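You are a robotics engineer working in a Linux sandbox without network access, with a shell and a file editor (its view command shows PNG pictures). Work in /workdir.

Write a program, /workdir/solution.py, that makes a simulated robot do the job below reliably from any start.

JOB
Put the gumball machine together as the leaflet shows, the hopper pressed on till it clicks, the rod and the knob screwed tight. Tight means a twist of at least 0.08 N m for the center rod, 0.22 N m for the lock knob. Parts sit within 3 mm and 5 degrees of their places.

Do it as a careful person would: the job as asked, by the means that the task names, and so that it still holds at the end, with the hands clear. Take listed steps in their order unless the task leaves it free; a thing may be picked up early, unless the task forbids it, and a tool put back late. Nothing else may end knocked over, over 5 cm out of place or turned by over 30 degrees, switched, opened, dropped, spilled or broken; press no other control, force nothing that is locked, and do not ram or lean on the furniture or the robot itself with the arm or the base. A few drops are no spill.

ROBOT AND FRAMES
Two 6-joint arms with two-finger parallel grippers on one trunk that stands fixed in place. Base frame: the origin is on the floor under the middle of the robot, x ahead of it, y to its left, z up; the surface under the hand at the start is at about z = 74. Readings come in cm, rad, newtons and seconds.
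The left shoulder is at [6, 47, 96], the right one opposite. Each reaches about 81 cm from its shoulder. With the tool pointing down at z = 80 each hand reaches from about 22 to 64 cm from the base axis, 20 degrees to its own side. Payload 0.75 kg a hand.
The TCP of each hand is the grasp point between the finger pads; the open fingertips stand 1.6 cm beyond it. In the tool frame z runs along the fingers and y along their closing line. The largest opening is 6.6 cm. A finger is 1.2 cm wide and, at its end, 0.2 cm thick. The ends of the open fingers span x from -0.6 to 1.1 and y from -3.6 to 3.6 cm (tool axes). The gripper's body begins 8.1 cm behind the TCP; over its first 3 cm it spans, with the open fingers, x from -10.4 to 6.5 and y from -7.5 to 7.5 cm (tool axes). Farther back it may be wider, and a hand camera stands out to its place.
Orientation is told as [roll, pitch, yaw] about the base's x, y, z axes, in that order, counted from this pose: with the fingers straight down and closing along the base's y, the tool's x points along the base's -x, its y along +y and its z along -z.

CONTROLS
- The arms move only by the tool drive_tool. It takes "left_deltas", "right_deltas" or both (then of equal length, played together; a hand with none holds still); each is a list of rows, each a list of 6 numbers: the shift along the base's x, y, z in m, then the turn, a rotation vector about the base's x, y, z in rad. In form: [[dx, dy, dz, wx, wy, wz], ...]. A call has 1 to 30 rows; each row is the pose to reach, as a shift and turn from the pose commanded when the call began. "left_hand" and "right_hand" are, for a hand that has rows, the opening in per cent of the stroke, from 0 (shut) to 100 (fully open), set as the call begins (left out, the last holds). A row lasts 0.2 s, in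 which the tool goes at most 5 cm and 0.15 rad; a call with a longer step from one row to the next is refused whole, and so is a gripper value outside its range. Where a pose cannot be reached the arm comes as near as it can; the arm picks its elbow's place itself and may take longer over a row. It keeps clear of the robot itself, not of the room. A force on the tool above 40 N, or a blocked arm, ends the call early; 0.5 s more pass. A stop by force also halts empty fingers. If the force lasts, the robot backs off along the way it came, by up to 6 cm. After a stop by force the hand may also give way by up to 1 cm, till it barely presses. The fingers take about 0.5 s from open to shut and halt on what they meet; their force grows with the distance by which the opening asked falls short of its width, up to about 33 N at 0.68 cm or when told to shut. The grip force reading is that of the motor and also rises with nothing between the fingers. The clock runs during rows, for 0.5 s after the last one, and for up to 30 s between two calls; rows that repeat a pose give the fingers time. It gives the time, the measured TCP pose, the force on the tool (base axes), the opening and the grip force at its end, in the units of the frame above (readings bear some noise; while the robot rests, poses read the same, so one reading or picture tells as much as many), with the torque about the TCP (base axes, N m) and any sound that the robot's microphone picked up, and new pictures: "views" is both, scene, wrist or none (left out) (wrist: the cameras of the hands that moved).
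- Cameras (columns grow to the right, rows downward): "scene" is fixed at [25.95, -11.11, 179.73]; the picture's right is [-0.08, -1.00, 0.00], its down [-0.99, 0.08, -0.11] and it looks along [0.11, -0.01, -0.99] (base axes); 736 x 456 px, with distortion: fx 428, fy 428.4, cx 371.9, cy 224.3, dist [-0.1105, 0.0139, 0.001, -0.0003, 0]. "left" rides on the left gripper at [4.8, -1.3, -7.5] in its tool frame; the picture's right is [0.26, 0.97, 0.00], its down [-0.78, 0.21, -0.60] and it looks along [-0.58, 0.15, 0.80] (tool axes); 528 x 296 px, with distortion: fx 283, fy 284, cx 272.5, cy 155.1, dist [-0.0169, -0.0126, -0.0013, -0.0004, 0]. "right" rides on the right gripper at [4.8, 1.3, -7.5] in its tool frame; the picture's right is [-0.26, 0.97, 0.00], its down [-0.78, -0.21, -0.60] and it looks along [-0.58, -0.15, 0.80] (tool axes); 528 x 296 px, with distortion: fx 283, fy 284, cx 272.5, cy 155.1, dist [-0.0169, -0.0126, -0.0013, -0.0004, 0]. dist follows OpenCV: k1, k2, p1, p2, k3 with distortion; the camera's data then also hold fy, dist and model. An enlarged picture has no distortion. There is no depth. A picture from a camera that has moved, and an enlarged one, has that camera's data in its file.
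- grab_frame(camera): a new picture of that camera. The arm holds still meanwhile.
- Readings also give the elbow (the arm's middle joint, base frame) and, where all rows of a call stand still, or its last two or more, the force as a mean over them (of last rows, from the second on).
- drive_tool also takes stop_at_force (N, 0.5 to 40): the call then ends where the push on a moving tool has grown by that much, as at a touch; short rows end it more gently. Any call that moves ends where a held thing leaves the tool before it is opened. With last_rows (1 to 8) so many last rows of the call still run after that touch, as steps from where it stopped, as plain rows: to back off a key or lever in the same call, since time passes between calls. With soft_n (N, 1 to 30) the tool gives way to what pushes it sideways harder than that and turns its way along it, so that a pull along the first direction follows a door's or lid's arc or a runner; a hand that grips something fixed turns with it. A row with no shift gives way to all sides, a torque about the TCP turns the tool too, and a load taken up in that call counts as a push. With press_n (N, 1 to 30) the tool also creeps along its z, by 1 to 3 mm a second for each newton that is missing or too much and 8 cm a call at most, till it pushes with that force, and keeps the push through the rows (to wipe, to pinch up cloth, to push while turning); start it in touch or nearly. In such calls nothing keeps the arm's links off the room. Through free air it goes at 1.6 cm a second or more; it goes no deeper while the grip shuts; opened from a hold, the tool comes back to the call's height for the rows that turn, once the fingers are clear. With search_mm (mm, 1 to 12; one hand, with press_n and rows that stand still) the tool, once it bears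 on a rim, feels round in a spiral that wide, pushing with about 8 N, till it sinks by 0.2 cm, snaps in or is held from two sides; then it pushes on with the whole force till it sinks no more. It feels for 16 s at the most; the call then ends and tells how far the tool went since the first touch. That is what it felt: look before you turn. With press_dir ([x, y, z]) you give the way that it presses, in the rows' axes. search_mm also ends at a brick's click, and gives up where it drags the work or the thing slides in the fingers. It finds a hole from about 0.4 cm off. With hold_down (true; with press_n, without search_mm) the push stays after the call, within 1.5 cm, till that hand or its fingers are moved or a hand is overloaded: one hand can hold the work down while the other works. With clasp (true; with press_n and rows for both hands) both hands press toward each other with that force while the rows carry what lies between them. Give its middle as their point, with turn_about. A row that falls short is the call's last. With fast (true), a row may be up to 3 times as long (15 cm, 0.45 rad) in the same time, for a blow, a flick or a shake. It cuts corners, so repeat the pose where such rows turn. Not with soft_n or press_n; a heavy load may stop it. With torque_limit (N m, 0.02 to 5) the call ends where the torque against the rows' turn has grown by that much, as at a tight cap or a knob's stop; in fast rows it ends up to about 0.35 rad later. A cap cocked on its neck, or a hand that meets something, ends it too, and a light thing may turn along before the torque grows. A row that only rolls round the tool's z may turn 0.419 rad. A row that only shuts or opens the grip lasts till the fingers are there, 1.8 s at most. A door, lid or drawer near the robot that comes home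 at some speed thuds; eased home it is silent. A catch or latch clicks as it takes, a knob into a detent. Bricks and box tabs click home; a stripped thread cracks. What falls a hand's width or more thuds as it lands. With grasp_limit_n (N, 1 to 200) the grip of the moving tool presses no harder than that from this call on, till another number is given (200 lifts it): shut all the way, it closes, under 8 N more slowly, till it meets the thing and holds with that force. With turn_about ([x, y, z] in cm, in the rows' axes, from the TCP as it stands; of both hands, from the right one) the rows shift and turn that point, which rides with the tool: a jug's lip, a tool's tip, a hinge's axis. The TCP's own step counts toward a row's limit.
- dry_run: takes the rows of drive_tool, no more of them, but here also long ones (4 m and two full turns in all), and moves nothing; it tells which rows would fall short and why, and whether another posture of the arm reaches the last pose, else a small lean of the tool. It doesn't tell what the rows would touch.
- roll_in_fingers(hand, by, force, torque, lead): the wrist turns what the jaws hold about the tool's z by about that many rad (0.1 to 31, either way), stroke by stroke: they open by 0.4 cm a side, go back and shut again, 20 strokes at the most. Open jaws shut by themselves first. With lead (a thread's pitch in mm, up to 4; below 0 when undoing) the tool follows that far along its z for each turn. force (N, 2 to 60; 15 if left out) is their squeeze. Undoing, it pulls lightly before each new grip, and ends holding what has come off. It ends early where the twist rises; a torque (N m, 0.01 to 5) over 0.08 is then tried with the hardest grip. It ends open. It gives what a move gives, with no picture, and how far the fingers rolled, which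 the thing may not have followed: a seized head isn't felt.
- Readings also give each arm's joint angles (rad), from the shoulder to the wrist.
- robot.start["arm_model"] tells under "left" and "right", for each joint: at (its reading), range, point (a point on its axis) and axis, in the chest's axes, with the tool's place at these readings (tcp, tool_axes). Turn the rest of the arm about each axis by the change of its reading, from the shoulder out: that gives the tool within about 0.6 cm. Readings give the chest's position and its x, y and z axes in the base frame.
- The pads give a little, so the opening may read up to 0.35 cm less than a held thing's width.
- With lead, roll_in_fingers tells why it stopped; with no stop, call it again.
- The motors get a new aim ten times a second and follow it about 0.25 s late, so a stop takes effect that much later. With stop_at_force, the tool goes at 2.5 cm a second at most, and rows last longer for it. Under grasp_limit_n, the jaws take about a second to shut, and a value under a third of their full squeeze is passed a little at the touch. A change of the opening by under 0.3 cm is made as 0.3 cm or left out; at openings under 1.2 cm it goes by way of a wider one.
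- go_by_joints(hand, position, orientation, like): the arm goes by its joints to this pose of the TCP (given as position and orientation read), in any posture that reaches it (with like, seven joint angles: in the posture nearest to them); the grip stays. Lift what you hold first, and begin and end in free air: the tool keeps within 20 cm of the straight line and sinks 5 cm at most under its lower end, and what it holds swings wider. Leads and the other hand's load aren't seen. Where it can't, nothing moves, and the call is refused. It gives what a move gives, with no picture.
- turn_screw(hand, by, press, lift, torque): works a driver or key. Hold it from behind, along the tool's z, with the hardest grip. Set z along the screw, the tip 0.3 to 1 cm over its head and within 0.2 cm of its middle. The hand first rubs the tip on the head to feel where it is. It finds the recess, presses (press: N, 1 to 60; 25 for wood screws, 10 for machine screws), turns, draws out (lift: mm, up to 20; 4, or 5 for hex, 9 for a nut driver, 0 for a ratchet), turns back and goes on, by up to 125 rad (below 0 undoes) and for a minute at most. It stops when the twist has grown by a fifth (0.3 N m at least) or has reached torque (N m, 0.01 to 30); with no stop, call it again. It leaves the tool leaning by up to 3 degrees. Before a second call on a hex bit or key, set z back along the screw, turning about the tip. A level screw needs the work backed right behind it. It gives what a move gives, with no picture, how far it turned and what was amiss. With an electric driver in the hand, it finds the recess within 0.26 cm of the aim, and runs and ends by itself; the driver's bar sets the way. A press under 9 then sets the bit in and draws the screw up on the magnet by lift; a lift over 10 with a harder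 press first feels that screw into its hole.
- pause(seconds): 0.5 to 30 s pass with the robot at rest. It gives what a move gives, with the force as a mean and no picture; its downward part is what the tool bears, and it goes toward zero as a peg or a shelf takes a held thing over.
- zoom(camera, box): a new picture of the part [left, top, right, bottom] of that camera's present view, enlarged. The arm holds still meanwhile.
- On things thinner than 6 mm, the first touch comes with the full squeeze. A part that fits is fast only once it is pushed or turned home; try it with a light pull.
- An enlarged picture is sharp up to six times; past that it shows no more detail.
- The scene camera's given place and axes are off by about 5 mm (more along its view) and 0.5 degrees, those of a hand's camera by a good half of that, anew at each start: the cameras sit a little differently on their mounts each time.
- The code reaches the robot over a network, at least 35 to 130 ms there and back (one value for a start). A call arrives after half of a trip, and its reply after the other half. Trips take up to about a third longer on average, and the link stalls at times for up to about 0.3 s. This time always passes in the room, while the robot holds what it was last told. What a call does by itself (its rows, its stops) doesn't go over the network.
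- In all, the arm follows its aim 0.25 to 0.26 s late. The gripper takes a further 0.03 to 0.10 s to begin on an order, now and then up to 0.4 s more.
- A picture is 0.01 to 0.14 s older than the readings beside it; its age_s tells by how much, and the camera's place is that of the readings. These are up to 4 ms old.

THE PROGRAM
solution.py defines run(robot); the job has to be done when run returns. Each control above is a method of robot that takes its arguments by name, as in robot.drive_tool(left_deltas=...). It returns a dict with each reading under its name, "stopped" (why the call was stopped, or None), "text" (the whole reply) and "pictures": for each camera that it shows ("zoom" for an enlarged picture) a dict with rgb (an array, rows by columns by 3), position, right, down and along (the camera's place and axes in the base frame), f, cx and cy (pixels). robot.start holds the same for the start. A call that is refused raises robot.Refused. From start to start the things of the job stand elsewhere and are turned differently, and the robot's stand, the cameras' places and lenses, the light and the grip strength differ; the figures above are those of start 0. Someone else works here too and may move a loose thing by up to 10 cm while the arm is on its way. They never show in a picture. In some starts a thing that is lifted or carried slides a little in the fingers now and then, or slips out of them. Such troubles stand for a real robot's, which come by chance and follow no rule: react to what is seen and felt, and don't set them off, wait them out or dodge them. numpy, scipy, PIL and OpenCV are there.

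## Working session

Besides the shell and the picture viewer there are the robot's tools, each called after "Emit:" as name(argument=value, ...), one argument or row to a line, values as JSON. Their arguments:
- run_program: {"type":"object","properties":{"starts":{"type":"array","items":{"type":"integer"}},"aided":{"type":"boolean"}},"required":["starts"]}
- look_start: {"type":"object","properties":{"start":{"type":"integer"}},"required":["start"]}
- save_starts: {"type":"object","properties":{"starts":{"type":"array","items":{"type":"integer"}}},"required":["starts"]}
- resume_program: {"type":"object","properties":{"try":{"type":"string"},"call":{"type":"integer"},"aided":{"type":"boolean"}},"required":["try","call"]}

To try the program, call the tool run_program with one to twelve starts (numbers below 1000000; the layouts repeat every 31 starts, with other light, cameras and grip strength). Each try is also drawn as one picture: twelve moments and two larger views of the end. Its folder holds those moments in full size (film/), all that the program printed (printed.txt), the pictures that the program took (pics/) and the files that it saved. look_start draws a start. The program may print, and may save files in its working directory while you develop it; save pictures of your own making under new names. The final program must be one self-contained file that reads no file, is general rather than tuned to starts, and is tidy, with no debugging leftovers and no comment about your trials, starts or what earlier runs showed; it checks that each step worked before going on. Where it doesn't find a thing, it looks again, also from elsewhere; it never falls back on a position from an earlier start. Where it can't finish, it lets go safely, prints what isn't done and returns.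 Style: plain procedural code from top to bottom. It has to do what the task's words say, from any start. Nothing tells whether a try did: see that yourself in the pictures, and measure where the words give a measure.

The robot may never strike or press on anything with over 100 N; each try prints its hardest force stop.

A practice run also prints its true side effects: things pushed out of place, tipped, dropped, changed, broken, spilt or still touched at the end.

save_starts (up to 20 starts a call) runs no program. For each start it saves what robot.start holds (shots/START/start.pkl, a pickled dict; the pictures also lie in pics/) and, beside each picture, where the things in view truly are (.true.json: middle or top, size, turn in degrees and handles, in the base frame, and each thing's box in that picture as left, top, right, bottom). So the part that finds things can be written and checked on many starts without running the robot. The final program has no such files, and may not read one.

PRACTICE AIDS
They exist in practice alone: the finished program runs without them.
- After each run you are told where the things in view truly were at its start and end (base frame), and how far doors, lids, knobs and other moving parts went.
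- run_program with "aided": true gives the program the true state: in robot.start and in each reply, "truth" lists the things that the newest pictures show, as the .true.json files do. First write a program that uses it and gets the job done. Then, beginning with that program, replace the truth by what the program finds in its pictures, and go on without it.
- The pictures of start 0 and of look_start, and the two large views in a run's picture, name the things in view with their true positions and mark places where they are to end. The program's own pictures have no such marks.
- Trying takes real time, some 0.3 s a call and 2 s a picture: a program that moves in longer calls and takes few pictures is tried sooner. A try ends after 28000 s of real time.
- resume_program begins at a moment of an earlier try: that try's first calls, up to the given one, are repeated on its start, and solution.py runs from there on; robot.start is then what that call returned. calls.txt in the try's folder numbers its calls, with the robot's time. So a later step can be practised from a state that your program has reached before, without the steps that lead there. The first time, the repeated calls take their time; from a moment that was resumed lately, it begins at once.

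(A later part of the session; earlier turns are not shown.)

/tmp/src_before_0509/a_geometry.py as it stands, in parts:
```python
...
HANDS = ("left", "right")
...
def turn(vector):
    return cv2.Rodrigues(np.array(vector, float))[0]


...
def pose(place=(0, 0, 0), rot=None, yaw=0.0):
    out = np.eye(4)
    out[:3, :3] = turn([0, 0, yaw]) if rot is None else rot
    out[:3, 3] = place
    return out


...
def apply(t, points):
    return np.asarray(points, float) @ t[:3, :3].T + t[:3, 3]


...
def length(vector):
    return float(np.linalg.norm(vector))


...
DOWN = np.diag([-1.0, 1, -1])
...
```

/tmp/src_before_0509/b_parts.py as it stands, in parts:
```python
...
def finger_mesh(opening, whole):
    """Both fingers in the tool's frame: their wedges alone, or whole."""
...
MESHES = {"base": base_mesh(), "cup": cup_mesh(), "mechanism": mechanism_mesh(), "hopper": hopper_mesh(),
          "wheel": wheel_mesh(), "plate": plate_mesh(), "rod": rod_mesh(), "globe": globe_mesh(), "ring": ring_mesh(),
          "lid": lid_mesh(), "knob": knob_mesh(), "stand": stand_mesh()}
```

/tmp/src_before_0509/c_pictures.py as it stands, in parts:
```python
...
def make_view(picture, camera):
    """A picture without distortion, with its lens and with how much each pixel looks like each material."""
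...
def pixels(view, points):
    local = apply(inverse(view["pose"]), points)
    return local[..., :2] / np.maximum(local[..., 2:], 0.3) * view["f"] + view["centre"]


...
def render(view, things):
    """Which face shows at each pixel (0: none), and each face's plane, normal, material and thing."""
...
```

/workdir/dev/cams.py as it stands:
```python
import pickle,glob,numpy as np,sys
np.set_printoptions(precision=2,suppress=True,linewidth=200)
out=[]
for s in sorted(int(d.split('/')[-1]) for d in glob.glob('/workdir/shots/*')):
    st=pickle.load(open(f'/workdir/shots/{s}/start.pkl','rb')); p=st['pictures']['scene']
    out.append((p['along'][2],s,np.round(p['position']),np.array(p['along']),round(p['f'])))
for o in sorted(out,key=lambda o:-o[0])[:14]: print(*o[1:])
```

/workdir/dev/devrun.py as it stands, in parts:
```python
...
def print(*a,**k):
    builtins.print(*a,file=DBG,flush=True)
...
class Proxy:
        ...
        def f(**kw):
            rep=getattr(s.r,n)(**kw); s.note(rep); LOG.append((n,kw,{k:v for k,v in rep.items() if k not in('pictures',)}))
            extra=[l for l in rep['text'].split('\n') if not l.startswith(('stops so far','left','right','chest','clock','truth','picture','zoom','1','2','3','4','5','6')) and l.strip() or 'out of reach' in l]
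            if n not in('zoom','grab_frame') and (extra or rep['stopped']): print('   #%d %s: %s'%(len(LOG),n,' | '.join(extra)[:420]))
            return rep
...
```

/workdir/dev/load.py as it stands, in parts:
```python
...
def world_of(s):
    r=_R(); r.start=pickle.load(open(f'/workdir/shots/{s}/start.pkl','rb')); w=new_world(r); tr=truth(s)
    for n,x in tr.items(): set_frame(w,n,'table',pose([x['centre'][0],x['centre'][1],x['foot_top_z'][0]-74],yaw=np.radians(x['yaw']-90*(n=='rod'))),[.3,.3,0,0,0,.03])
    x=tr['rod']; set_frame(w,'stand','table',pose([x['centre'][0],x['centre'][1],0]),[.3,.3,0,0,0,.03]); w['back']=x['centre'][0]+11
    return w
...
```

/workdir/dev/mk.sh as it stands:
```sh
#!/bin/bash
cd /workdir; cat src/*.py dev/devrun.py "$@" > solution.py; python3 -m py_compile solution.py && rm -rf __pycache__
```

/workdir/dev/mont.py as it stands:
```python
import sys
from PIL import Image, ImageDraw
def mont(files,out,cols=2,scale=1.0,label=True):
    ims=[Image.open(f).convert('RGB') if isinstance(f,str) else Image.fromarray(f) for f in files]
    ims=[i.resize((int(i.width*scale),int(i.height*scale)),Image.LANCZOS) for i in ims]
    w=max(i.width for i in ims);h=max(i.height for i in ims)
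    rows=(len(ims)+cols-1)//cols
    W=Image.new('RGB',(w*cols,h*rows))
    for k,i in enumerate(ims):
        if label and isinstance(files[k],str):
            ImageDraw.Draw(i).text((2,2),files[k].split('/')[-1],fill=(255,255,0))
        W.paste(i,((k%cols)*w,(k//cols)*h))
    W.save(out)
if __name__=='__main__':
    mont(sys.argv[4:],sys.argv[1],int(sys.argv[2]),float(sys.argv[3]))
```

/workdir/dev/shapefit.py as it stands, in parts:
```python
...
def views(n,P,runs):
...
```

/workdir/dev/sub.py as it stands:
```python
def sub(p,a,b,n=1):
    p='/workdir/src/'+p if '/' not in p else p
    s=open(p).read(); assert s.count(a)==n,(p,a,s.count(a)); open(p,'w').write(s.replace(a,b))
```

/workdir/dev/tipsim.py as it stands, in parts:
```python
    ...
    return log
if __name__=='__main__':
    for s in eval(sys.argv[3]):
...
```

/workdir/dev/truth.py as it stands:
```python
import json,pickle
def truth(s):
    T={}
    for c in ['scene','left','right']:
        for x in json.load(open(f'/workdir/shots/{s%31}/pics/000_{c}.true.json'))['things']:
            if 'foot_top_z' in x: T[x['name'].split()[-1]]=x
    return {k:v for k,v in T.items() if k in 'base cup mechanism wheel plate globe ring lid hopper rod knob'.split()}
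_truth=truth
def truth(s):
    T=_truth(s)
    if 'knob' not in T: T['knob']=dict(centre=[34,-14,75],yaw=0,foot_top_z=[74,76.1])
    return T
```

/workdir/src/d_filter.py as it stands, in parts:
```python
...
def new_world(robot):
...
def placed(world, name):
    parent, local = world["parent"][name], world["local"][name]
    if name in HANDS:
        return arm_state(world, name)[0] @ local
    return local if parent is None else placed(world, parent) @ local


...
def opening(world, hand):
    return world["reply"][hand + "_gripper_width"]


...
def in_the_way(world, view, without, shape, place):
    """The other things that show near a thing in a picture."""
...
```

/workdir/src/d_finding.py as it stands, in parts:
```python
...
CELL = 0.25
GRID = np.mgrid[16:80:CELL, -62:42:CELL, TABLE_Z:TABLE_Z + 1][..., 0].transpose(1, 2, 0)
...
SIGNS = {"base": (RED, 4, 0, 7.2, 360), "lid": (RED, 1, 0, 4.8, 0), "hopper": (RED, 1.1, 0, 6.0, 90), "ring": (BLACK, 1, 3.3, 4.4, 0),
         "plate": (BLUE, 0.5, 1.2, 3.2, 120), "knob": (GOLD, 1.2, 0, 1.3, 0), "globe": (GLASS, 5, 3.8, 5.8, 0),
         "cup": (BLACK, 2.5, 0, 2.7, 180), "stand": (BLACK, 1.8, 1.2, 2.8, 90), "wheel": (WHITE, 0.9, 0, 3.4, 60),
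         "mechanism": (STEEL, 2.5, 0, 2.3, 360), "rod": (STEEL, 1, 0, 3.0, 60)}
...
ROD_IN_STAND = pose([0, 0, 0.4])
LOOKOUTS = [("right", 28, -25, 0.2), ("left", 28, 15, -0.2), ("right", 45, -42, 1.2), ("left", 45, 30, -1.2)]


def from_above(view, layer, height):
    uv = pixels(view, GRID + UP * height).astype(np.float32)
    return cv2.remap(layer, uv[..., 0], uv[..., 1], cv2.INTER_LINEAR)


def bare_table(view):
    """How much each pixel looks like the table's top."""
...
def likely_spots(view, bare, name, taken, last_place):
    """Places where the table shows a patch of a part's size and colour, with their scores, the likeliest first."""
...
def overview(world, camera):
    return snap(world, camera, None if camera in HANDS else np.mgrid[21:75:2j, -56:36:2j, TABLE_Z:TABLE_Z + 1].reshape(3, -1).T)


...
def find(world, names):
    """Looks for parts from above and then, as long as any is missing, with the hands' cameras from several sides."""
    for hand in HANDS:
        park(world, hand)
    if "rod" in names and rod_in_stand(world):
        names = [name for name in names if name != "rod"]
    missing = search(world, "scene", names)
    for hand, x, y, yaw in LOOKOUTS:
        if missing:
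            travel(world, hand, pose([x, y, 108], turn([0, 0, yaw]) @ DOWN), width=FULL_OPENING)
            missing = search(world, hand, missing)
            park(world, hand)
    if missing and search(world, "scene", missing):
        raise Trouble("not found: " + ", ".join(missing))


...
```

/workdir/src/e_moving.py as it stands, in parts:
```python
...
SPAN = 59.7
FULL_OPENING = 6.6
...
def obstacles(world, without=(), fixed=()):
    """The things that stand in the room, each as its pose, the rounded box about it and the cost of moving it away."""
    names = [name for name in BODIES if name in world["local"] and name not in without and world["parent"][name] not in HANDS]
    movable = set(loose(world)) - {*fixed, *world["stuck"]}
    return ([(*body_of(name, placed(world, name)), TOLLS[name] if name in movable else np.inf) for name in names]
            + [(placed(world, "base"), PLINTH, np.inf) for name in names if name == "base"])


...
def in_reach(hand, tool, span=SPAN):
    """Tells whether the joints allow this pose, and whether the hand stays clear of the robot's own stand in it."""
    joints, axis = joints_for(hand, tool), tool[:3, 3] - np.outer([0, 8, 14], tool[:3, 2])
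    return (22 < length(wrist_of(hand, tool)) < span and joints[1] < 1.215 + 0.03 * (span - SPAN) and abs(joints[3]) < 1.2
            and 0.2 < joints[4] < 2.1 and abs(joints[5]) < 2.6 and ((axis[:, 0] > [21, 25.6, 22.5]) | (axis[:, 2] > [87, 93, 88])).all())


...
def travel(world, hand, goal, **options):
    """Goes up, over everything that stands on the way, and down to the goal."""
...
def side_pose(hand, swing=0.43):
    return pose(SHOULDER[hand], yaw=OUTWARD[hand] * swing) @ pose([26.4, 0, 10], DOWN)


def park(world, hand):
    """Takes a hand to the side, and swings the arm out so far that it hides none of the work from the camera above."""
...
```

```bash
cd /workdir; dev/py dev/cams.py | cut -c1-160; for s in 111 112 113 114 115 116 117 118 119 120; do echo $s $(cut -c1-140 runs/074_start$s/pics/000_scene.json | tr -d '\n'| cut -c1-150); done
```

```text
144 [  9. -86. 135.] [ 0.32  0.77 -0.55] 536
139 [  7. -80. 137.] [ 0.34  0.75 -0.57] 501
104 [-25. -57. 190.] [ 0.49  0.44 -0.75] 560
34 [ 12. -67. 159.] [ 0.28  0.57 -0.77] 494
145 [  8. -43. 183.] [ 0.29  0.37 -0.88] 560
141 [-12. -15. 206.] [ 0.4   0.12 -0.91] 560
23 [  5. -34. 187.] [ 0.34  0.25 -0.91] 560
156 [ -4. -30. 209.] [ 0.38  0.17 -0.91] 560
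152 [ 12. -29. 176.] [ 0.27  0.31 -0.91] 560
50 [  4.  20. 208.] [ 0.32 -0.26 -0.91] 560
182 [ 25.  26. 173.] [ 0.2  -0.35 -0.92] 536
170 [ 19. -39. 177.] [ 0.2   0.35 -0.92] 442
37 [-13.  -5. 206.] [ 0.4  -0.02 -0.92] 560
54 [ -2.  22. 204.] [ 0.33 -0.21 -0.92] 560
111 {"position": [11.96, -9.15, 182.61], "right": [-0.0333, -0.9994, 0.0], "down": [-0.9665, 0.0322, -0.2547], "along": [0.2546, -0.0085, -0.967
112 {"position": [25.73, 9.83, 179.12], "right": [-0.7942, -0.6077, 0.0], "down": [-0.5784, 0.7559, -0.3066], "along": [0.1863, -0.2435, -0.9518
113 {"position": [18.87, -15.89, 179.73], "right": [0.474, -0.8805, 0.0], "down": [-0.8615, -0.4638, -0.2065], "along": [0.1819, 0.0979, -0.9784
114 {"position": [-5.47, -18.11, 208.89], "right": [0.3012, -0.9535, 0.0], "down": [-0.8882, -0.2806, -0.3639], "along": [0.347, 0.1096, -0.9314
115 {"position": [8.52, 3.97, 213.67], "right": [-0.2663, -0.9639, 0.0], "down": [-0.9402, 0.2598, -0.2203], "along": [0.2124, -0.0587, -0.9754]
116 {"position": [12.08, 4.19, 174.84], "right": [-0.2776, -0.9607, 0.0], "down": [-0.9197, 0.2657, -0.289], "along": [0.2777, -0.0802, -0.9573]
117 {"position": [24.41, -31.77, 176.79], "right": [0.838, -0.5457, 0.0], "down": [-0.5227, -0.8025, -0.2877], "along": [0.157, 0.2411, -0.9577]
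118 {"position": [17.39, 17.92, 210.05], "right": [-0.709, -0.7052, 0.0], "down": [-0.6774, 0.681, -0.278], "along": [0.1961, -0.1971, -0.9606],
119 {"position": [15.83, -117.95, 157.15], "right": [0.9743, -0.2253, 0.0], "down": [-0.1247, -0.5391, -0.8329], "along": [0.1876, 0.8115, -0.55
120 {"position": [24.03, -9.37, 179.43], "right": [-0.0737, -0.9973, 0.0], "down": [-0.9823, 0.0726, -0.1729], "along": [0.1724, -0.0127, -0.984
```

```bash
cd /workdir; cat dev/py; head -30 dev/plansim.py; cat dev/xsurvey.py; ls dev/*.pkl; cat dev/load.py
```

```text
#!/bin/bash
PYTHONPATH=$PYTHONPATH:/workdir/dev exec python3 "$@"
from load import *
import load,builtins
REL={'hopper':(-24,6,10,45,67),'lid':(-27,-13,-26,-3,70),'cup':(-29,5,-8,43,68),'mechanism':(-29,4,8,42,67),'ring':(-30,-4,-15,36,70),'knob':(-30,9,-5,33,69),'plate':(-28,10,8,43,70),'wheel':(-31,8,-6,42,73),'base':(-22,0,1,22,64),'globe':(-11,6,-23,-11,63)}
import os; SEED=int(os.environ.get("SEED",0))
def layout(s):
    w=world_of(s%31)
    if s<31: return w
    rg=np.random.default_rng(s); rod=placed(w,'rod')[:3,3]
    for n in REL: del w['local'][n]
    for n in ['base','globe','hopper','lid','ring','wheel','plate','cup','mechanism','knob']:
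        for k in range(2000):
            a,b,c,d,f=REL[n]; T=pose([rod[0]+rg.uniform(a,b),rod[1]+rg.uniform(c,d),74],yaw=rg.uniform(0,6.3)); F=footprint(n,T)
            if min(from_shoulder(T[:3,3],h) for h in HANDS)<f and F[:,0].min()>max(rod[0]-35,21) and F[:,0].max()<rod[0]+11.5 and min(sideways_gap(t,F).min() for t in obstacles(w))>2: break
        set_frame(w,n,'table',pose(-74*UP)@T,np.zeros(6))
    return w
def sim(s,verbose=False):
    w=layout(s); log=[]; rod=placed(w,'rod')[:3,3]
    mark_out(w,~((GRID[...,1]<rod[1]-32)&(GRID[...,0]<rod[0]-9))&~((GRID[...,1]<rod[1]-28)&(GRID[...,0]>rod[0]-5)))
    load.print=builtins.print if verbose else lambda *a:None
    def pick_(w,name,hand,grip):
        view_pose(w,hand,name,yaw_of(placed(w,name)@grip@pose(rot=DOWN)))
        w['held'][hand]=name; w['g']=(hand[0],round(np.degrees(tilt_of(grip@pose(rot=DOWN)))))
    def put_(w,hand,place):
        n=w['held'].pop(hand); set_frame(w,n,'table',pose(-74*UP)@place,np.zeros(6)); log.append('%s>%s%d'%(n[:2],*w['g']))
    def slide_(w,hand,grip,shift):
        w['local']['base']=pose(shift)@w['local']['base']; log.append('S%s%.0f/%d'%(hand[0],length(shift),np.degrees(tilt_of(grip@pose(rot=DOWN)))))
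    load.pick=pick_; load.put_down=put_; load.slide_base=slide_; load.review=lambda w:None
    rg=np.random.default_rng(s+SEED); last={}
    def jitter():
        c=rg.normal(size=2)*.3
def main(robot):
    world=new_world(robot)
    try: survey(world)
    except Trouble as t: say('TROUBLE',t)
    bad=[]
    for n in MESHES:
        if n in world['local'] and n in TRUTH:
            x=TRUTH[n]; T=placed(world,n); d=length(T[:2,3]-x['centre'][:2]); per=SIGNS[n][4]
            dy=abs(wrap(np.degrees(yaw_of(T))-x['yaw']+90*(n=='rod'),per)) if per else 0
            if d>1.6 or dy>12: bad.append((n,round(d,1),round(dy)))
    say('calls',len(LOG),'bad',bad)
dev/cp_a.pkl
dev/cp_c.pkl
dev/cp_e.pkl
dev/cp_f.pkl
dev/cp_g.pkl
dev/cp_jlid.pkl
dev/cp_jring.pkl
import glob,sys,pickle,json,time
sys.path.insert(0,'/workdir/dev')
for f in sorted(glob.glob('/workdir/src/*.py')): exec(compile(open(f).read(),f,'exec'),globals())
from mont import mont
from truth import truth
np.set_printoptions(precision=2,suppress=True,linewidth=200)
def draw(view,shape,place,others,im=None,col=(0,255,0)):
    im=view['rgb'].copy() if im is None else im
    S=edge_samples(view,shape,place,others)
    for u,v in pixels(view,S['points']): im[int(round(v)),int(round(u))]=col
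    return im
def drawall(world,view,names):
    view['pose']=placed(world,eye_of(view['camera'])); im=view['rgb'].copy()
    for n in names:
        sh=finger_mesh(opening(world,n),True) if n in HANDS else MESHES[n]; T=placed(world,n)
        draw(view,sh,T,in_the_way(world,view,[n],sh,T),im)
    return im
class _R: pass
def world_of(s):
    r=_R(); r.start=pickle.load(open(f'/workdir/shots/{s}/start.pkl','rb')); w=new_world(r); tr=truth(s)
    for n,x in tr.items(): set_frame(w,n,'table',pose([x['centre'][0],x['centre'][1],x['foot_top_z'][0]-74],yaw=np.radians(x['yaw']-90*(n=='rod'))),[.3,.3,0,0,0,.03])
    x=tr['rod']; set_frame(w,'stand','table',pose([x['centre'][0],x['centre'][1],0]),[.3,.3,0,0,0,.03]); w['back']=x['centre'][0]+11
    return w
def run_dir(r): return glob.glob(f'/workdir/runs/{r}*')[0]
def load_run(r): return pickle.load(open(run_dir(r)+'/log.pkl','rb'))
def obs_view(o):
    v=o['view']; P=v['pose']
    return make_view(dict(rgb=v['rgb'] if 'rgb' in v else cv2.imdecode(v['jpg'],1),f=v['f'],cx=v['centre'][0],cy=v['centre'][1],position=P[:3,3],right=P[:3,0],down=P[:3,1],along=P[:3,2]),v['camera'])
def obs_things(o):
    n=o['name']; sh=finger_mesh(o['width'][n],False) if n in HANDS else MESHES[n]
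    oth=[] if n in HANDS else [(MESHES[k],T) for k,T in o['frames'].items() if k in MESHES and k!=n]+[(finger_mesh(o['width'][h],True),o['frames'][h]) for h in HANDS]
    T=o['before']; A=T if o['fit'] is None else twist(o['fit']['step'],apply(T,sh['middle']))@T
    return sh,T,A,oth
def show(r,idx,cols=3,scale=1,gamma=.8,raw=False,prior=False):
    O=load_run(r)['obs'] if isinstance(r,str) else r; ims=[]
    for i in idx:
        o=O[i]; v=obs_view(o); sh,T,A,oth=obs_things(o); im=(255*(v['rgb']/255)**gamma).astype(np.uint8)
        if prior: draw(v,sh,T,oth,im,(255,0,255))
        if not raw: draw(v,sh,A,oth,im)
        cv2.putText(im,'%d %s %s %s'%(i,v['camera'],o['name'],'' if o['fit'] is None else '%.2f'%o['fit']['merit']),(2,12),0,.45,(255,255,0))
        ims.append(cv2.resize(im,(528,int(im.shape[0]*528/im.shape[1])),interpolation=cv2.INTER_AREA) if im.shape[1]>528 else im)
    mont(ims,'/tmp/a.png',cols,scale)
```

```bash
cd /workdir; cat > dev/look1.py <<'E'
from load import *
import itertools
w=world_of(0)
for n in list(MESHES): w['local'].pop(n,None)
zone=(GRID[...,0]>23)&(GRID[...,0]<68)&(GRID[...,1]>-52)&(GRID[...,1]<32)
def cover(hand,x,y,yaw,lean,z=108):
    tool=pose([x,y,z],turn([0,0,yaw])@turn([0,-lean,0])@DOWN)
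    if not in_reach(hand,tool,SPAN-2): return None
    l=w['lens'][hand]; v=dict(pose=tool@w['mount'][hand],f=l['f'],centre=np.array([l['cx'],l['cy']]),size=l['size'])
    m=(render(v,[(finger_mesh(6.6,True),tool)])['index']==0).astype(np.float32)
    vis=from_above(v,m,2)>.5
    d=np.linalg.norm(GRID-v['pose'][:3,3],axis=2)
    return (cv2.distanceTransform(vis.astype(np.uint8),cv2.DIST_L2,5)*CELL>4.5)&(d<62)
C={}
for hand in HANDS:
  for x in (26,32,38,44,50):
    for y in range(-50,45,10):
      for yaw in (-1.6,-1.2,-.6,0,.6,1.2,1.6):
        for lean in (0,-.3,-.5):
            c=cover(hand,x,y,yaw,lean)
            if c is not None: C[hand,x,y,yaw,lean]=c[zone]
print(len(C))
cnt=np.zeros(zone.sum())
for k in range(7):
    wt=np.where(cnt==0,1,np.where(cnt==1,.15,0))
    b=max(C,key=lambda k:wt@C[k]); cnt+=C[b]; print(b,(cnt>0).mean().round(2),(cnt>1).mean().round(2))
cnt=0
for l in LOOKOUTS: cnt=cnt+cover(*l,0)[zone].astype(int); print(l,(cnt>0).mean().round(2))
E
dev/py dev/look1.py
```

```text
677
('right', 26, -10, 0.6, -0.3) 0.36 0.0
('right', 32, -20, 0, -0.3) 0.61 0.08
('left', 32, 20, 0, -0.3) 0.81 0.11
('right', 26, -10, 1.6, 0) 0.89 0.28
('right', 32, -40, 0, -0.3) 0.97 0.42
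('left', 32, 10, -1.6, 0) 0.99 0.6
('left', 44, 30, -0.6, -0.3) 0.99 0.72
('right', 28, -25, 0.2) 0.28
('left', 28, 15, -0.2) 0.54
('right', 45, -42, 1.2) 0.61
('left', 45, 30, -1.2) 0.64
```

```bash
cd /workdir; cat > /tmp/e.py <<'E'
from sub import sub
sub('d_finding.py','''LOOKOUTS = [("right", 28, -25, 0.2), ("left", 28, 15, -0.2), ("right", 45, -42, 1.2), ("left", 45, 30, -1.2)]
''','''# Places, yaws and leans from which the hands' cameras see all of the table between them.
LOOKOUTS = [("right", 32, -20, 0, 0.3), ("left", 32, 20, 0, 0.3), ("right", 26, -10, 0.6, 0.3),
            ("right", 32, -40, 0, 0.3), ("left", 32, 10, -1.6, 0), ("right", 26, -10, 1.6, 0)]
''')
sub('d_finding.py','''    for hand, x, y, yaw in LOOKOUTS:
        if missing:
            travel(world, hand, pose([x, y, 108], turn([0, 0, yaw]) @ DOWN), width=FULL_OPENING)''','''    for hand, x, y, yaw, lean in LOOKOUTS:
        if missing:
            travel(world, hand, pose([x, y, 108], turn([0, 0, yaw]) @ turn([0, lean, 0]) @ DOWN), width=FULL_OPENING)''')
E
dev/py /tmp/e.py; cat > dev/xviews.py <<'E'
def main(robot):
    world=new_world(robot); out=[]
    def keep(v): out.append((dict(rgb=v['rgb'],f=v['f'],centre=v['centre'],pose=v['pose'],camera=v['camera']),{h:(placed(world,h),opening(world,h)) for h in HANDS}))
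    for h in HANDS: park(world,h)
    keep(overview(world,'scene'))
    for hand,x,y,yaw,lean in LOOKOUTS:
        travel(world, hand, pose([x, y, 108], turn([0, 0, yaw]) @ turn([0, lean, 0]) @ DOWN), width=FULL_OPENING)
        keep(overview(world,hand)); park(world,hand)
    pickle.dump((out,TRUTH),open('views.pkl','wb'))
E
dev/mk.sh dev/xviews.py
```

```text
(no output)
```

Emit:
run_program(
  starts=[119,139,144,104,34,145,2,9],
  aided=true,
)

```text
start 119: the program ran to its end; ended at 84 s after 37 calls; force stops 0; side effects: none; picture: runs/079_start119/film.png
truly, at the start (base frame, cm): machine base middle [34.0, -11.7, 78.5], turned 173.0 degrees; coin cup middle [53.4, -10.6, 75.9], turned -97.0 degrees; coin mechanism middle [33.6, 13.6, 76.2], turned 169.0 degrees; candy wheel middle [57.5, -19.3, 75.2], turned -176.0 degrees; brush plate middle [56.7, 10.6, 74.8], turned 133.0 degrees; globe middle [44.5, -42.7, 78.8], turned -62.0 degrees; sealing ring middle [41.9, -26.2, 74.6], turned 16.0 degrees; machine lid middle [27.6, -33.6, 75.5], turned 176.0 degrees; hopper middle [37.8, 3.5, 76.5], turned -83.0 degrees; center rod middle [53.3, -27.5, 79.9], turned 90.0 degrees; lock knob middle [46.6, -13.5, 75.0], turned -178.0 degrees
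truly, at the end (base frame, cm): machine base middle [34.0, -11.7, 78.5], turned 173.0 degrees; coin cup middle [53.4, -10.6, 75.9], turned -97.0 degrees; coin mechanism middle [33.6, 13.6, 76.2], turned 169.0 degrees; candy wheel middle [57.5, -19.3, 75.2], turned -176.0 degrees; brush plate middle [56.7, 10.6, 74.8], turned 133.0 degrees; globe middle [44.5, -42.7, 78.8], turned -62.0 degrees; sealing ring middle [41.9, -26.2, 74.6], turned 16.0 degrees; machine lid middle [27.6, -33.6, 75.5], turned 176.0 degrees; hopper middle [37.8, 3.5, 76.5], turned -83.0 degrees; center rod middle [53.3, -27.5, 79.9], turned 90.0 degrees; lock knob middle [46.6, -13.5, 75.0], turned -178.0 degrees; green lead middle [31.1, -66.5, 74.3]; green tray middle [46.6, 44.5, 75.4], turned -90.0 degrees; green plug middle [41.8, -71.7, 74.6], turned -90.0 degrees; blue plug middle [41.8, -78.3, 74.6], turned -90.0 degrees; price flag middle [63.8, 50.0, 78.8], turned -90.0 degrees

start 139: the program ran to its end; ended at 84 s after 37 calls; force stops 0; side effects: none; picture: runs/079_start139/film.png
truly, at the start (base frame, cm): machine base middle [43.1, -2.2, 78.5], turned -91.0 degrees; coin cup middle [30.3, 13.2, 75.9], turned -75.0 degrees; coin mechanism middle [53.2, 23.9, 76.2], turned -67.0 degrees; candy wheel middle [48.6, 12.0, 75.2], turned -124.0 degrees; brush plate middle [56.9, 1.0, 74.8], turned 140.0 degrees; globe middle [58.4, -30.3, 78.8], turned -39.0 degrees; sealing ring middle [28.4, -6.3, 74.6], turned -106.0 degrees; machine lid middle [30.3, -36.6, 75.5], turned -32.0 degrees; hopper middle [38.3, 25.6, 76.5], turned -9.0 degrees; center rod middle [53.3, -12.5, 79.9], turned 90.0 degrees; lock knob middle [46.0, -30.9, 75.0], turned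 118.0 degrees
truly, at the end (base frame, cm): machine base middle [43.1, -2.2, 78.5], turned -91.0 degrees; coin cup middle [30.3, 13.2, 75.9], turned -75.0 degrees; coin mechanism middle [53.2, 23.9, 76.2], turned -67.0 degrees; candy wheel middle [48.6, 12.0, 75.2], turned -124.0 degrees; brush plate middle [56.9, 1.0, 74.8], turned 140.0 degrees; globe middle [58.4, -30.3, 78.8], turned -39.0 degrees; sealing ring middle [28.4, -6.3, 74.6], turned -106.0 degrees; machine lid middle [30.3, -36.6, 75.5], turned -32.0 degrees; hopper middle [38.3, 25.6, 76.5], turned -9.0 degrees; center rod middle [53.3, -12.5, 79.9], turned 90.0 degrees; lock knob middle [46.0, -30.9, 75.0], turned 118.0 degrees; green tray middle [46.6, 59.5, 75.4], turned -90.0 degrees; green lead middle [31.1, -51.5, 74.3]; price flag middle [63.8, 54.0, 78.8], turned -90.0 degrees; blue plug middle [41.8, -63.3, 74.6], turned -90.0 degrees; price flag middle [63.8, 65.0, 78.8], turned -90.0 degrees

start 144: the program ran to its end; ended at 82 s after 37 calls; force stops 0; side effects: none; picture: runs/079_start144/film.png
truly, at the start (base frame, cm): machine base middle [41.1, -13.1, 78.5], turned -89.0 degrees; coin cup middle [28.2, -15.3, 75.9], turned 9.0 degrees; coin mechanism middle [31.1, 17.7, 76.2], turned -166.0 degrees; candy wheel middle [50.5, 7.1, 75.2], turned 113.0 degrees; brush plate middle [57.5, 17.8, 74.8], turned 61.0 degrees; globe middle [55.7, -34.3, 78.8], turned -151.0 degrees; sealing ring middle [36.0, -27.5, 74.6], turned -7.0 degrees; machine lid middle [36.8, -41.9, 75.5], turned 64.0 degrees; hopper middle [55.6, -7.9, 76.5], turned -169.0 degrees; center rod middle [53.3, -22.5, 79.9], turned 90.0 degrees; lock knob middle [32.9, 2.7,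 75.0], turned 15.0 degrees; gumball machine leaflet middle [76.9, -8.7, 87.3], turned -91.0 degrees
truly, at the end (base frame, cm): machine base middle [41.1, -13.1, 78.5], turned -89.0 degrees; coin cup middle [28.2, -15.3, 75.9], turned 9.0 degrees; candy wheel middle [50.5, 7.1, 75.2], turned 113.0 degrees; brush plate middle [57.5, 17.8, 74.8], turned 61.0 degrees; globe middle [55.7, -34.3, 78.8], turned -151.0 degrees; sealing ring middle [36.0, -27.5, 74.6], turned -7.0 degrees; machine lid middle [36.8, -41.9, 75.5], turned 64.0 degrees; hopper middle [55.6, -7.9, 76.5], turned -169.0 degrees; center rod middle [53.3, -22.5, 79.9], turned 90.0 degrees; lock knob middle [32.9, 2.7, 75.0], turned 15.0 degrees; green tray middle [46.6, 49.5, 75.4], turned -90.0 degrees; green lead middle [31.0, -61.5, 74.3]; blue plug middle [41.8, -73.3, 74.6], turned -90.0 degrees; price flag middle [63.8, 55.0, 78.8], turned -90.0 degrees; green plug middle [41.7, -66.7, 74.6], turned -90.0 degrees

start 104: the program ran to its end; ended at 83 s after 37 calls; force stops 0; side effects: none; picture: runs/079_start104/film.png
truly, at the start (base frame, cm): machine base middle [50.5, 14.8, 78.5], turned -102.0 degrees; coin cup middle [51.2, -2.6, 75.9], turned 115.0 degrees; coin mechanism middle [42.3, 0.6, 76.2], turned -80.0 degrees; candy wheel middle [27.7, 7.1, 75.2], turned 23.0 degrees; brush plate middle [51.1, 30.0, 74.8], turned -34.0 degrees; globe middle [58.4, -27.7, 78.8], turned -49.0 degrees; sealing ring middle [30.1, -14.4, 74.6], turned 129.0 degrees; machine lid middle [35.6, -33.4, 75.5], turned 22.0 degrees; hopper middle [34.7, 22.9, 76.5], turned 6.0 degrees; center rod middle [58.3, -7.5, 79.9], turned 90.0 degrees; lock knob middle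 [39.0, 9.1, 75.0], turned -87.0 degrees; green plug middle [46.7, -41.3, 74.6], turned -90.0 degrees
truly, at the end (base frame, cm): machine base middle [50.5, 14.8, 78.5], turned -102.0 degrees; coin cup middle [51.2, -2.6, 75.9], turned 115.0 degrees; coin mechanism middle [42.3, 0.6, 76.2], turned -80.0 degrees; candy wheel middle [27.7, 7.1, 75.2], turned 23.0 degrees; brush plate middle [51.1, 30.0, 74.8], turned -34.0 degrees; globe middle [58.4, -27.7, 78.8], turned -49.0 degrees; sealing ring middle [30.1, -14.4, 74.6], turned 129.0 degrees; machine lid middle [35.6, -33.4, 75.5], turned 22.0 degrees; hopper middle [34.7, 22.9, 76.5], turned 6.0 degrees; center rod middle [58.3, -7.5, 79.9], turned 90.0 degrees; lock knob middle [39.0, 9.1, 75.0], turned -87.0 degrees; green tray middle [51.6, 64.5, 75.4], turned -90.0 degrees

start 34: the program ran to its end; ended at 77 s after 35 calls; force stops 0; side effects: none; picture: runs/079_start34/film.png
truly, at the start (base frame, cm): machine base middle [48.0, -11.4, 78.5], turned 25.0 degrees; coin cup middle [32.9, -10.3, 75.9], turned 50.0 degrees; coin mechanism middle [31.7, 3.6, 76.2], turned -15.0 degrees; candy wheel middle [63.4, -1.6, 75.2], turned 83.0 degrees; brush plate middle [60.6, 12.7, 74.8], turned 21.0 degrees; globe middle [57.5, -39.5, 78.8], turned 2.0 degrees; sealing ring middle [35.2, -28.7, 74.6], turned 126.0 degrees; machine lid middle [42.7, -45.9, 75.5], turned -1.0 degrees; hopper middle [46.8, 5.8, 76.5], turned 70.0 degrees; center rod middle [58.3, -27.5, 79.9], turned 90.0 degrees; lock knob middle [63.6, -17.0, 75.0], turned -56.0 degrees
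truly, at the end (base frame, cm): machine base middle [48.0, -11.4, 78.5], turned 25.0 degrees; coin cup middle [32.9, -10.3, 75.9], turned 50.0 degrees; coin mechanism middle [31.7, 3.6, 76.2], turned -15.0 degrees; candy wheel middle [63.4, -1.6, 75.2], turned 83.0 degrees; brush plate middle [60.6, 12.7, 74.8], turned 21.0 degrees; globe middle [57.5, -39.5, 78.8], turned 2.0 degrees; sealing ring middle [35.2, -28.7, 74.6], turned 126.0 degrees; machine lid middle [42.7, -45.9, 75.5], turned -1.0 degrees; hopper middle [46.8, 5.8, 76.5], turned 70.0 degrees; center rod middle [58.3, -27.5, 79.9], turned 90.0 degrees; lock knob middle [63.6, -17.0, 75.0], turned -56.0 degrees; green lead middle [36.0, -66.5, 74.3]; green tray middle [51.6, 44.5, 75.4], turned -90.0 degrees; green plug middle [46.7, -71.7, 74.6], turned -90.0 degrees; green plug middle [46.7, -61.3, 74.6], turned -90.0 degrees

start 145: the program ran to its end; ended at 61 s after 29 calls; force stops 0; side effects: none; picture: runs/079_start145/film.png
truly, at the start (base frame, cm): machine base middle [41.5, -2.3, 78.5], turned 109.0 degrees; coin cup middle [45.5, 25.2, 75.9], turned -16.0 degrees; coin mechanism middle [31.0, 18.2, 76.2], turned -1.0 degrees; candy wheel middle [59.5, -6.3, 75.2], turned -123.0 degrees; brush plate middle [62.6, 21.5, 74.8], turned 74.0 degrees; globe middle [60.8, -30.9, 78.8], turned 169.0 degrees; sealing ring middle [33.3, -17.2, 74.6], turned 89.0 degrees; machine lid middle [42.4, -32.1, 75.5], turned -143.0 degrees; hopper middle [43.5, 13.8, 76.5], turned -79.0 degrees; center rod middle [58.3, -17.5, 79.9], turned 90.0 degrees; lock knob middle [63.8, 10.1, 75.0], turned -34.0 degrees; blue plug middle [46.8, -68.3, 74.6], turned -90.0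 degrees; green lead middle [36.0, -56.5, 74.3]; green plug middle [46.7, -61.7, 74.6], turned -90.0 degrees; green plug middle [46.7, -51.3, 74.6], turned -90.0 degrees
truly, at the end (base frame, cm): machine base middle [41.5, -2.3, 78.5], turned 109.0 degrees; coin cup middle [45.5, 25.2, 75.9], turned -16.0 degrees; coin mechanism middle [31.0, 18.2, 76.2], turned -1.0 degrees; candy wheel middle [59.5, -6.3, 75.2], turned -123.0 degrees; brush plate middle [62.6, 21.5, 74.8], turned 74.0 degrees; globe middle [60.8, -30.9, 78.8], turned 169.0 degrees; sealing ring middle [33.3, -17.2, 74.6], turned 89.0 degrees; machine lid middle [42.4, -32.1, 75.5], turned -143.0 degrees; hopper middle [43.5, 13.8, 76.5], turned -79.0 degrees; center rod middle [58.3, -17.5, 79.9], turned 90.0 degrees; lock knob middle [63.8, 10.1, 75.0], turned -34.0 degrees; green lead middle [36.0, -56.5, 74.3]; green plug middle [46.7, -61.7, 74.6], turned -90.0 degrees; green plug middle [46.7, -51.3, 74.6], turned -90.0 degrees; blue plug middle [46.8, -68.3, 74.6], turned -90.0 degrees; green tray middle [51.6, 54.5, 75.4], turned -90.0 degrees

start 2: the program ran to its end; ended at 61 s after 29 calls; force stops 0; side effects: none; picture: runs/079_start2/film.png
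truly, at the start (base frame, cm): machine base middle [54.3, -14.5, 78.5], turned -90.0 degrees; coin cup middle [44.9, -1.1, 75.9], turned 34.0 degrees; coin mechanism middle [31.5, 14.3, 76.2], turned 171.0 degrees; candy wheel middle [33.2, -12.0, 75.2], turned 154.0 degrees; brush plate middle [60.6, 4.9, 74.8], turned -38.0 degrees; globe middle [52.4, -46.1, 78.8], turned -19.0 degrees; sealing ring middle [40.2, -28.4, 74.6], turned 140.0 degrees; machine lid middle [37.9, -42.8, 75.5], turned 179.0 degrees; hopper middle [42.9, 12.7, 76.5], turned -172.0 degrees; center rod middle [58.3, -27.5, 79.9], turned 90.0 degrees; lock knob middle [67.0, -19.0, 75.0], turned 130.0 degrees
truly, at the end (base frame, cm): machine base middle [54.3, -14.5, 78.5], turned -90.0 degrees; coin cup middle [44.9, -1.1, 75.9], turned 34.0 degrees; coin mechanism middle [31.5, 14.3, 76.2], turned 171.0 degrees; candy wheel middle [33.2, -12.0, 75.2], turned 154.0 degrees; brush plate middle [60.6, 4.9, 74.8], turned -38.0 degrees; globe middle [52.4, -46.1, 78.8], turned -19.0 degrees; sealing ring middle [40.2, -28.4, 74.6], turned 140.0 degrees; machine lid middle [37.9, -42.8, 75.5], turned 179.0 degrees; hopper middle [42.9, 12.7, 76.5], turned -172.0 degrees; center rod middle [58.3, -27.5, 79.9], turned 90.0 degrees; lock knob middle [67.0, -19.0, 75.0], turned 130.0 degrees; green lead middle [36.1, -66.5, 74.3]; green plug middle [46.8, -61.3, 74.6], turned -90.0 degrees; green plug middle [46.8, -71.7, 74.6], turned -90.0 degrees; green tray middle [51.6, 44.5, 75.4], turned -90.0 degrees; blue plug middle [46.8, -78.3, 74.6], turned -90.0 degrees

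start 9: the program ran to its end; ended at 60 s after 29 calls; force stops 0; side effects: none; picture: runs/079_start9/film.png
truly, at the start (base frame, cm): machine base middle [46.9, -4.6, 78.5], turned -80.0 degrees; coin cup middle [59.8, -9.1, 75.9], turned -154.0 degrees; coin mechanism middle [33.4, 15.7, 76.2], turned 90.0 degrees; candy wheel middle [49.3, -19.6, 75.2], turned 44.0 degrees; brush plate middle [32.2, 6.8, 74.8], turned 143.0 degrees; globe middle [57.3, -38.6, 78.8], turned 159.0 degrees; sealing ring middle [35.3, -19.4, 74.6], turned -99.0 degrees; machine lid middle [34.9, -32.3, 75.5], turned -160.0 degrees; hopper middle [50.8, 13.9, 76.5], turned -143.0 degrees; center rod middle [58.3, -17.5, 79.9], turned 90.0 degrees; lock knob middle [29.8, -1.0, 75.0], turned -97.0 degrees; green plug middle [46.7, -51.3, 74.6], turned -90.0 degrees
truly, at the end (base frame, cm): machine base middle [46.9, -4.6, 78.5], turned -80.0 degrees; coin cup middle [59.8, -9.1, 75.9], turned -154.0 degrees; coin mechanism middle [33.4, 15.7, 76.2], turned 90.0 degrees; candy wheel middle [49.3, -19.6, 75.2], turned 44.0 degrees; brush plate middle [32.2, 6.8, 74.8], turned 143.0 degrees; globe middle [57.3, -38.6, 78.8], turned 159.0 degrees; sealing ring middle [35.3, -19.4, 74.6], turned -99.0 degrees; machine lid middle [34.9, -32.3, 75.5], turned -160.0 degrees; hopper middle [50.8, 13.9, 76.5], turned -143.0 degrees; center rod middle [58.3, -17.5, 79.9], turned 90.0 degrees; lock knob middle [29.8, -1.0, 75.0], turned -97.0 degrees; green lead middle [36.0, -56.5, 74.3]; green plug middle [46.7, -61.7, 74.6], turned -90.0 degrees; green plug middle [46.7, -51.3, 74.6], turned -90.0 degrees; blue plug middle [46.8, -68.3, 74.6], turned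 -90.0 degrees; green tray middle [51.6, 54.5, 75.4], turned -90.0 degrees
```

```bash
cd /workdir; cat > dev/spots_eval.py <<'E'
from load import *
import load,sys,collections
def mk(v):
    P=v['pose']; return make_view(dict(rgb=v['rgb'],f=v['f'],cx=v['centre'][0],cy=v['centre'][1],position=P[:3,3],right=P[:3,0],down=P[:3,1],along=P[:3,2]),v['camera'])
def cases():
    for d in sorted(glob.glob('/workdir/runs/079_start*')):
        s=int(d.split('start')[1])
        for k,(v,hands) in enumerate(pickle.load(open(d+'/views.pkl','rb'))[0]): yield s,k,mk(v),hands
    for d in sorted(glob.glob('/workdir/runs/06[028]_start*')+glob.glob('/workdir/runs/074_start*')):
        s=int(d.split('start')[1]); f=sorted(glob.glob(d+'/pics/*_zoom.png'))[0]; j=json.load(open(f[:-3]+'json'))
        if s in (119,104,34): continue
        yield s,0,make_view(dict(j,rgb=cv2.imread(f)[...,::-1].copy()),'scene'),None
def setup(s,hands):
    w=world_of(s%31); w['back']=np.inf
    for h in HANDS:
        w['read'][h]=hands[h][0] if hands else side_pose(h)
    return w
def visible(w,v,n):
    T=placed(w,n); uv=pixels(v,apply(T,MESHES[n]['points']))
    if not((uv>3)&(uv<v['size']-3)).all(): return False
    if n=='globe': sh=dict(MESHES[n],colours=MESHES[n]['colours']*0)
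    else: sh=MESHES[n]
    a=render(v,[(sh,T)])['index']>0; r=render(v,[(sh,T)]+in_the_way(w,v,[n],sh,T)); b=r['owners'][r['index']]==0
    return b.sum()>.85*a.sum() and length(T[:3,3]-v['pose'][:3,3])<(62 if v['camera']!='scene' else 999)
if __name__=='__main__':
    R=collections.defaultdict(list); names=[n for n in SIGNS if n!='rod']; t0=time.time()
    for s,k,v,hands in cases():
        w=setup(s,hands); full=dict(w['local']); kind='hand' if k else 'oblique' if v['pose'][2,2]>-.8 else 'scene'
        vis={n:visible(w,v,n) for n in names}; true={n:placed(w,n)[:3,3] for n in names}
        for i,n in enumerate(names):
            if not vis[n]: continue
            missing=names[i:]+['rod']*(i<=names.index('stand')) if kind!='hand' else [n]+['rod']*(n=='stand')
            w['local']={a:b for a,b in full.items() if a not in missing}
            if OLD:=len(sys.argv)>1: sp=likely_spots(v,bare_table(v),n,obstacles(w,missing),None)
            else: sp=likely_spots(w,v,bare_table(w,v),n,missing)
            d=[length((p-true[n])[:2]) for _,p in sp]; r=next((j for j,x in enumerate(d) if x<(2.5 if kind!='oblique' else 3.5)),9)
            R[kind,n].append((r,d[r] if r<9 else np.nan,sp[r][0] if r<9 else 0,s,k))
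    for kind in('scene','oblique','hand'):
        for n in names:
            a=np.array(R[kind,n])
            if len(a): print(kind,n.ljust(9),'n',len(a),'first',(a[:,0]==0).sum(),'top5',(a[:,0]<9).sum(),'err %.1f %.1f'%(np.nanmean(a[:,1]),np.nanmax(a[:,1])),'score %.2f'%a[a[:,0]<9,2].min(initial=9),[(int(x[3]),int(x[4])) for x in a if x[0]==9][:6])
    print(time.time()-t0)
E
dev/py dev/spots_eval.py old 2>&1 | tail -36
```

```text
  if len(a): print(kind,n.ljust(9),'n',len(a),'first',(a[:,0]==0).sum(),'top5',(a[:,0]<9).sum(),'err %.1f %.1f'%(np.nanmean(a[:,1]),np.nanmax(a[:,1])),'score %.2f'%a[a[:,0]<9,2].min(initial=9),[(int(x[3]),int(x[4])) for x in a if x[0]==9][:6])
/workdir/dev/spots_eval.py:41: RuntimeWarning: All-NaN slice encountered
  if len(a): print(kind,n.ljust(9),'n',len(a),'first',(a[:,0]==0).sum(),'top5',(a[:,0]<9).sum(),'err %.1f %.1f'%(np.nanmean(a[:,1]),np.nanmax(a[:,1])),'score %.2f'%a[a[:,0]<9,2].min(initial=9),[(int(x[3]),int(x[4])) for x in a if x[0]==9][:6])
scene base      n 43 first 34 top5 42 err 1.2 2.0 score 0.62 [(44, 0)]
scene lid       n 43 first 43 top5 43 err 1.1 2.1 score 1.19 []
scene hopper    n 43 first 43 top5 43 err 1.1 1.8 score 0.68 []
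scene ring      n 43 first 43 top5 43 err 1.0 1.9 score 0.75 []
scene plate     n 43 first 43 top5 43 err 1.2 2.0 score 0.33 []
scene knob      n 43 first 38 top5 41 err 1.1 1.9 score 0.58 [(15, 0), (15, 0)]
scene globe     n 43 first 41 top5 43 err 1.1 1.9 score 0.30 []
scene cup       n 43 first 39 top5 43 err 1.1 2.0 score 0.76 []
scene wheel     n 43 first 42 top5 43 err 1.1 1.9 score 0.67 []
scene mechanism n 43 first 41 top5 43 err 1.1 2.2 score 0.62 []
oblique base      n 5 first 0 top5 2 err 2.5 2.6 score 0.50 [(119, 0), (139, 0), (144, 0)]
oblique lid       n 5 first 2 top5 2 err 1.4 1.9 score 1.14 [(104, 0), (139, 0), (144, 0)]
oblique hopper    n 3 first 2 top5 2 err 1.2 1.5 score 0.85 [(139, 0)]
oblique ring      n 5 first 3 top5 3 err 1.0 1.8 score 1.10 [(139, 0), (144, 0)]
oblique plate     n 5 first 4 top5 4 err 1.4 2.4 score 0.20 [(139, 0)]
oblique knob      n 5 first 3 top5 3 err 1.2 2.3 score 1.11 [(139, 0), (144, 0)]
oblique globe     n 5 first 3 top5 3 err 0.6 1.1 score 0.57 [(139, 0), (144, 0)]
oblique cup       n 5 first 0 top5 3 err 1.0 2.2 score 0.72 [(139, 0), (144, 0)]
oblique stand     n 3 first 1 top5 1 err 2.3 2.3 score 1.04 [(139, 0), (144, 0)]
oblique wheel     n 2 first 2 top5 2 err 0.7 0.9 score 0.75 []
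oblique mechanism n 5 first 1 top5 2 err 1.8 2.6 score 0.67 [(119, 0), (139, 0), (144, 0)]
hand base      n 16 first 7 top5 7 err 1.7 2.3 score 0.49 [(104, 2), (139, 3), (139, 6), (145, 3), (145, 5), (145, 6)]
hand lid       n 17 first 12 top5 12 err 1.6 2.3 score 0.23 [(139, 1), (145, 1), (145, 3), (34, 4), (9, 4)]
hand hopper    n 17 first 10 top5 10 err 1.7 2.4 score 0.25 [(119, 3), (139, 2), (139, 6), (145, 3), (145, 6), (9, 2)]
hand ring      n 19 first 14 top5 14 err 1.9 2.5 score 0.26 [(104, 5), (139, 3), (145, 5), (9, 1), (9, 5)]
hand plate     n 14 first 8 top5 8 err 1.2 1.5 score 0.16 [(104, 2), (119, 3), (139, 5), (139, 6), (9, 3), (9, 6)]
hand knob      n 22 first 10 top5 12 err 1.3 2.3 score 0.27 [(119, 3), (119, 5), (139, 1), (139, 3), (139, 4), (139, 5)]
hand globe     n 8 first 0 top5 0 err nan nan score 9.00 [(119, 4), (139, 4), (144, 1), (144, 4), (145, 4), (2, 4)]
hand cup       n 20 first 14 top5 15 err 1.5 2.5 score 0.15 [(119, 6), (139, 6), (145, 2), (145, 6), (9, 1)]
hand stand     n 1 first 1 top5 1 err 0.8 0.8 score 0.85 []
hand wheel     n 16 first 5 top5 5 err 1.0 1.5 score 0.66 [(119, 1), (139, 2), (139, 3), (144, 3), (145, 1), (145, 3)]
hand mechanism n 18 first 3 top5 7 err 1.7 2.4 score 0.29 [(104, 5), (119, 2), (139, 2), (144, 2), (145, 2), (145, 6)]
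143.19280171394348
```

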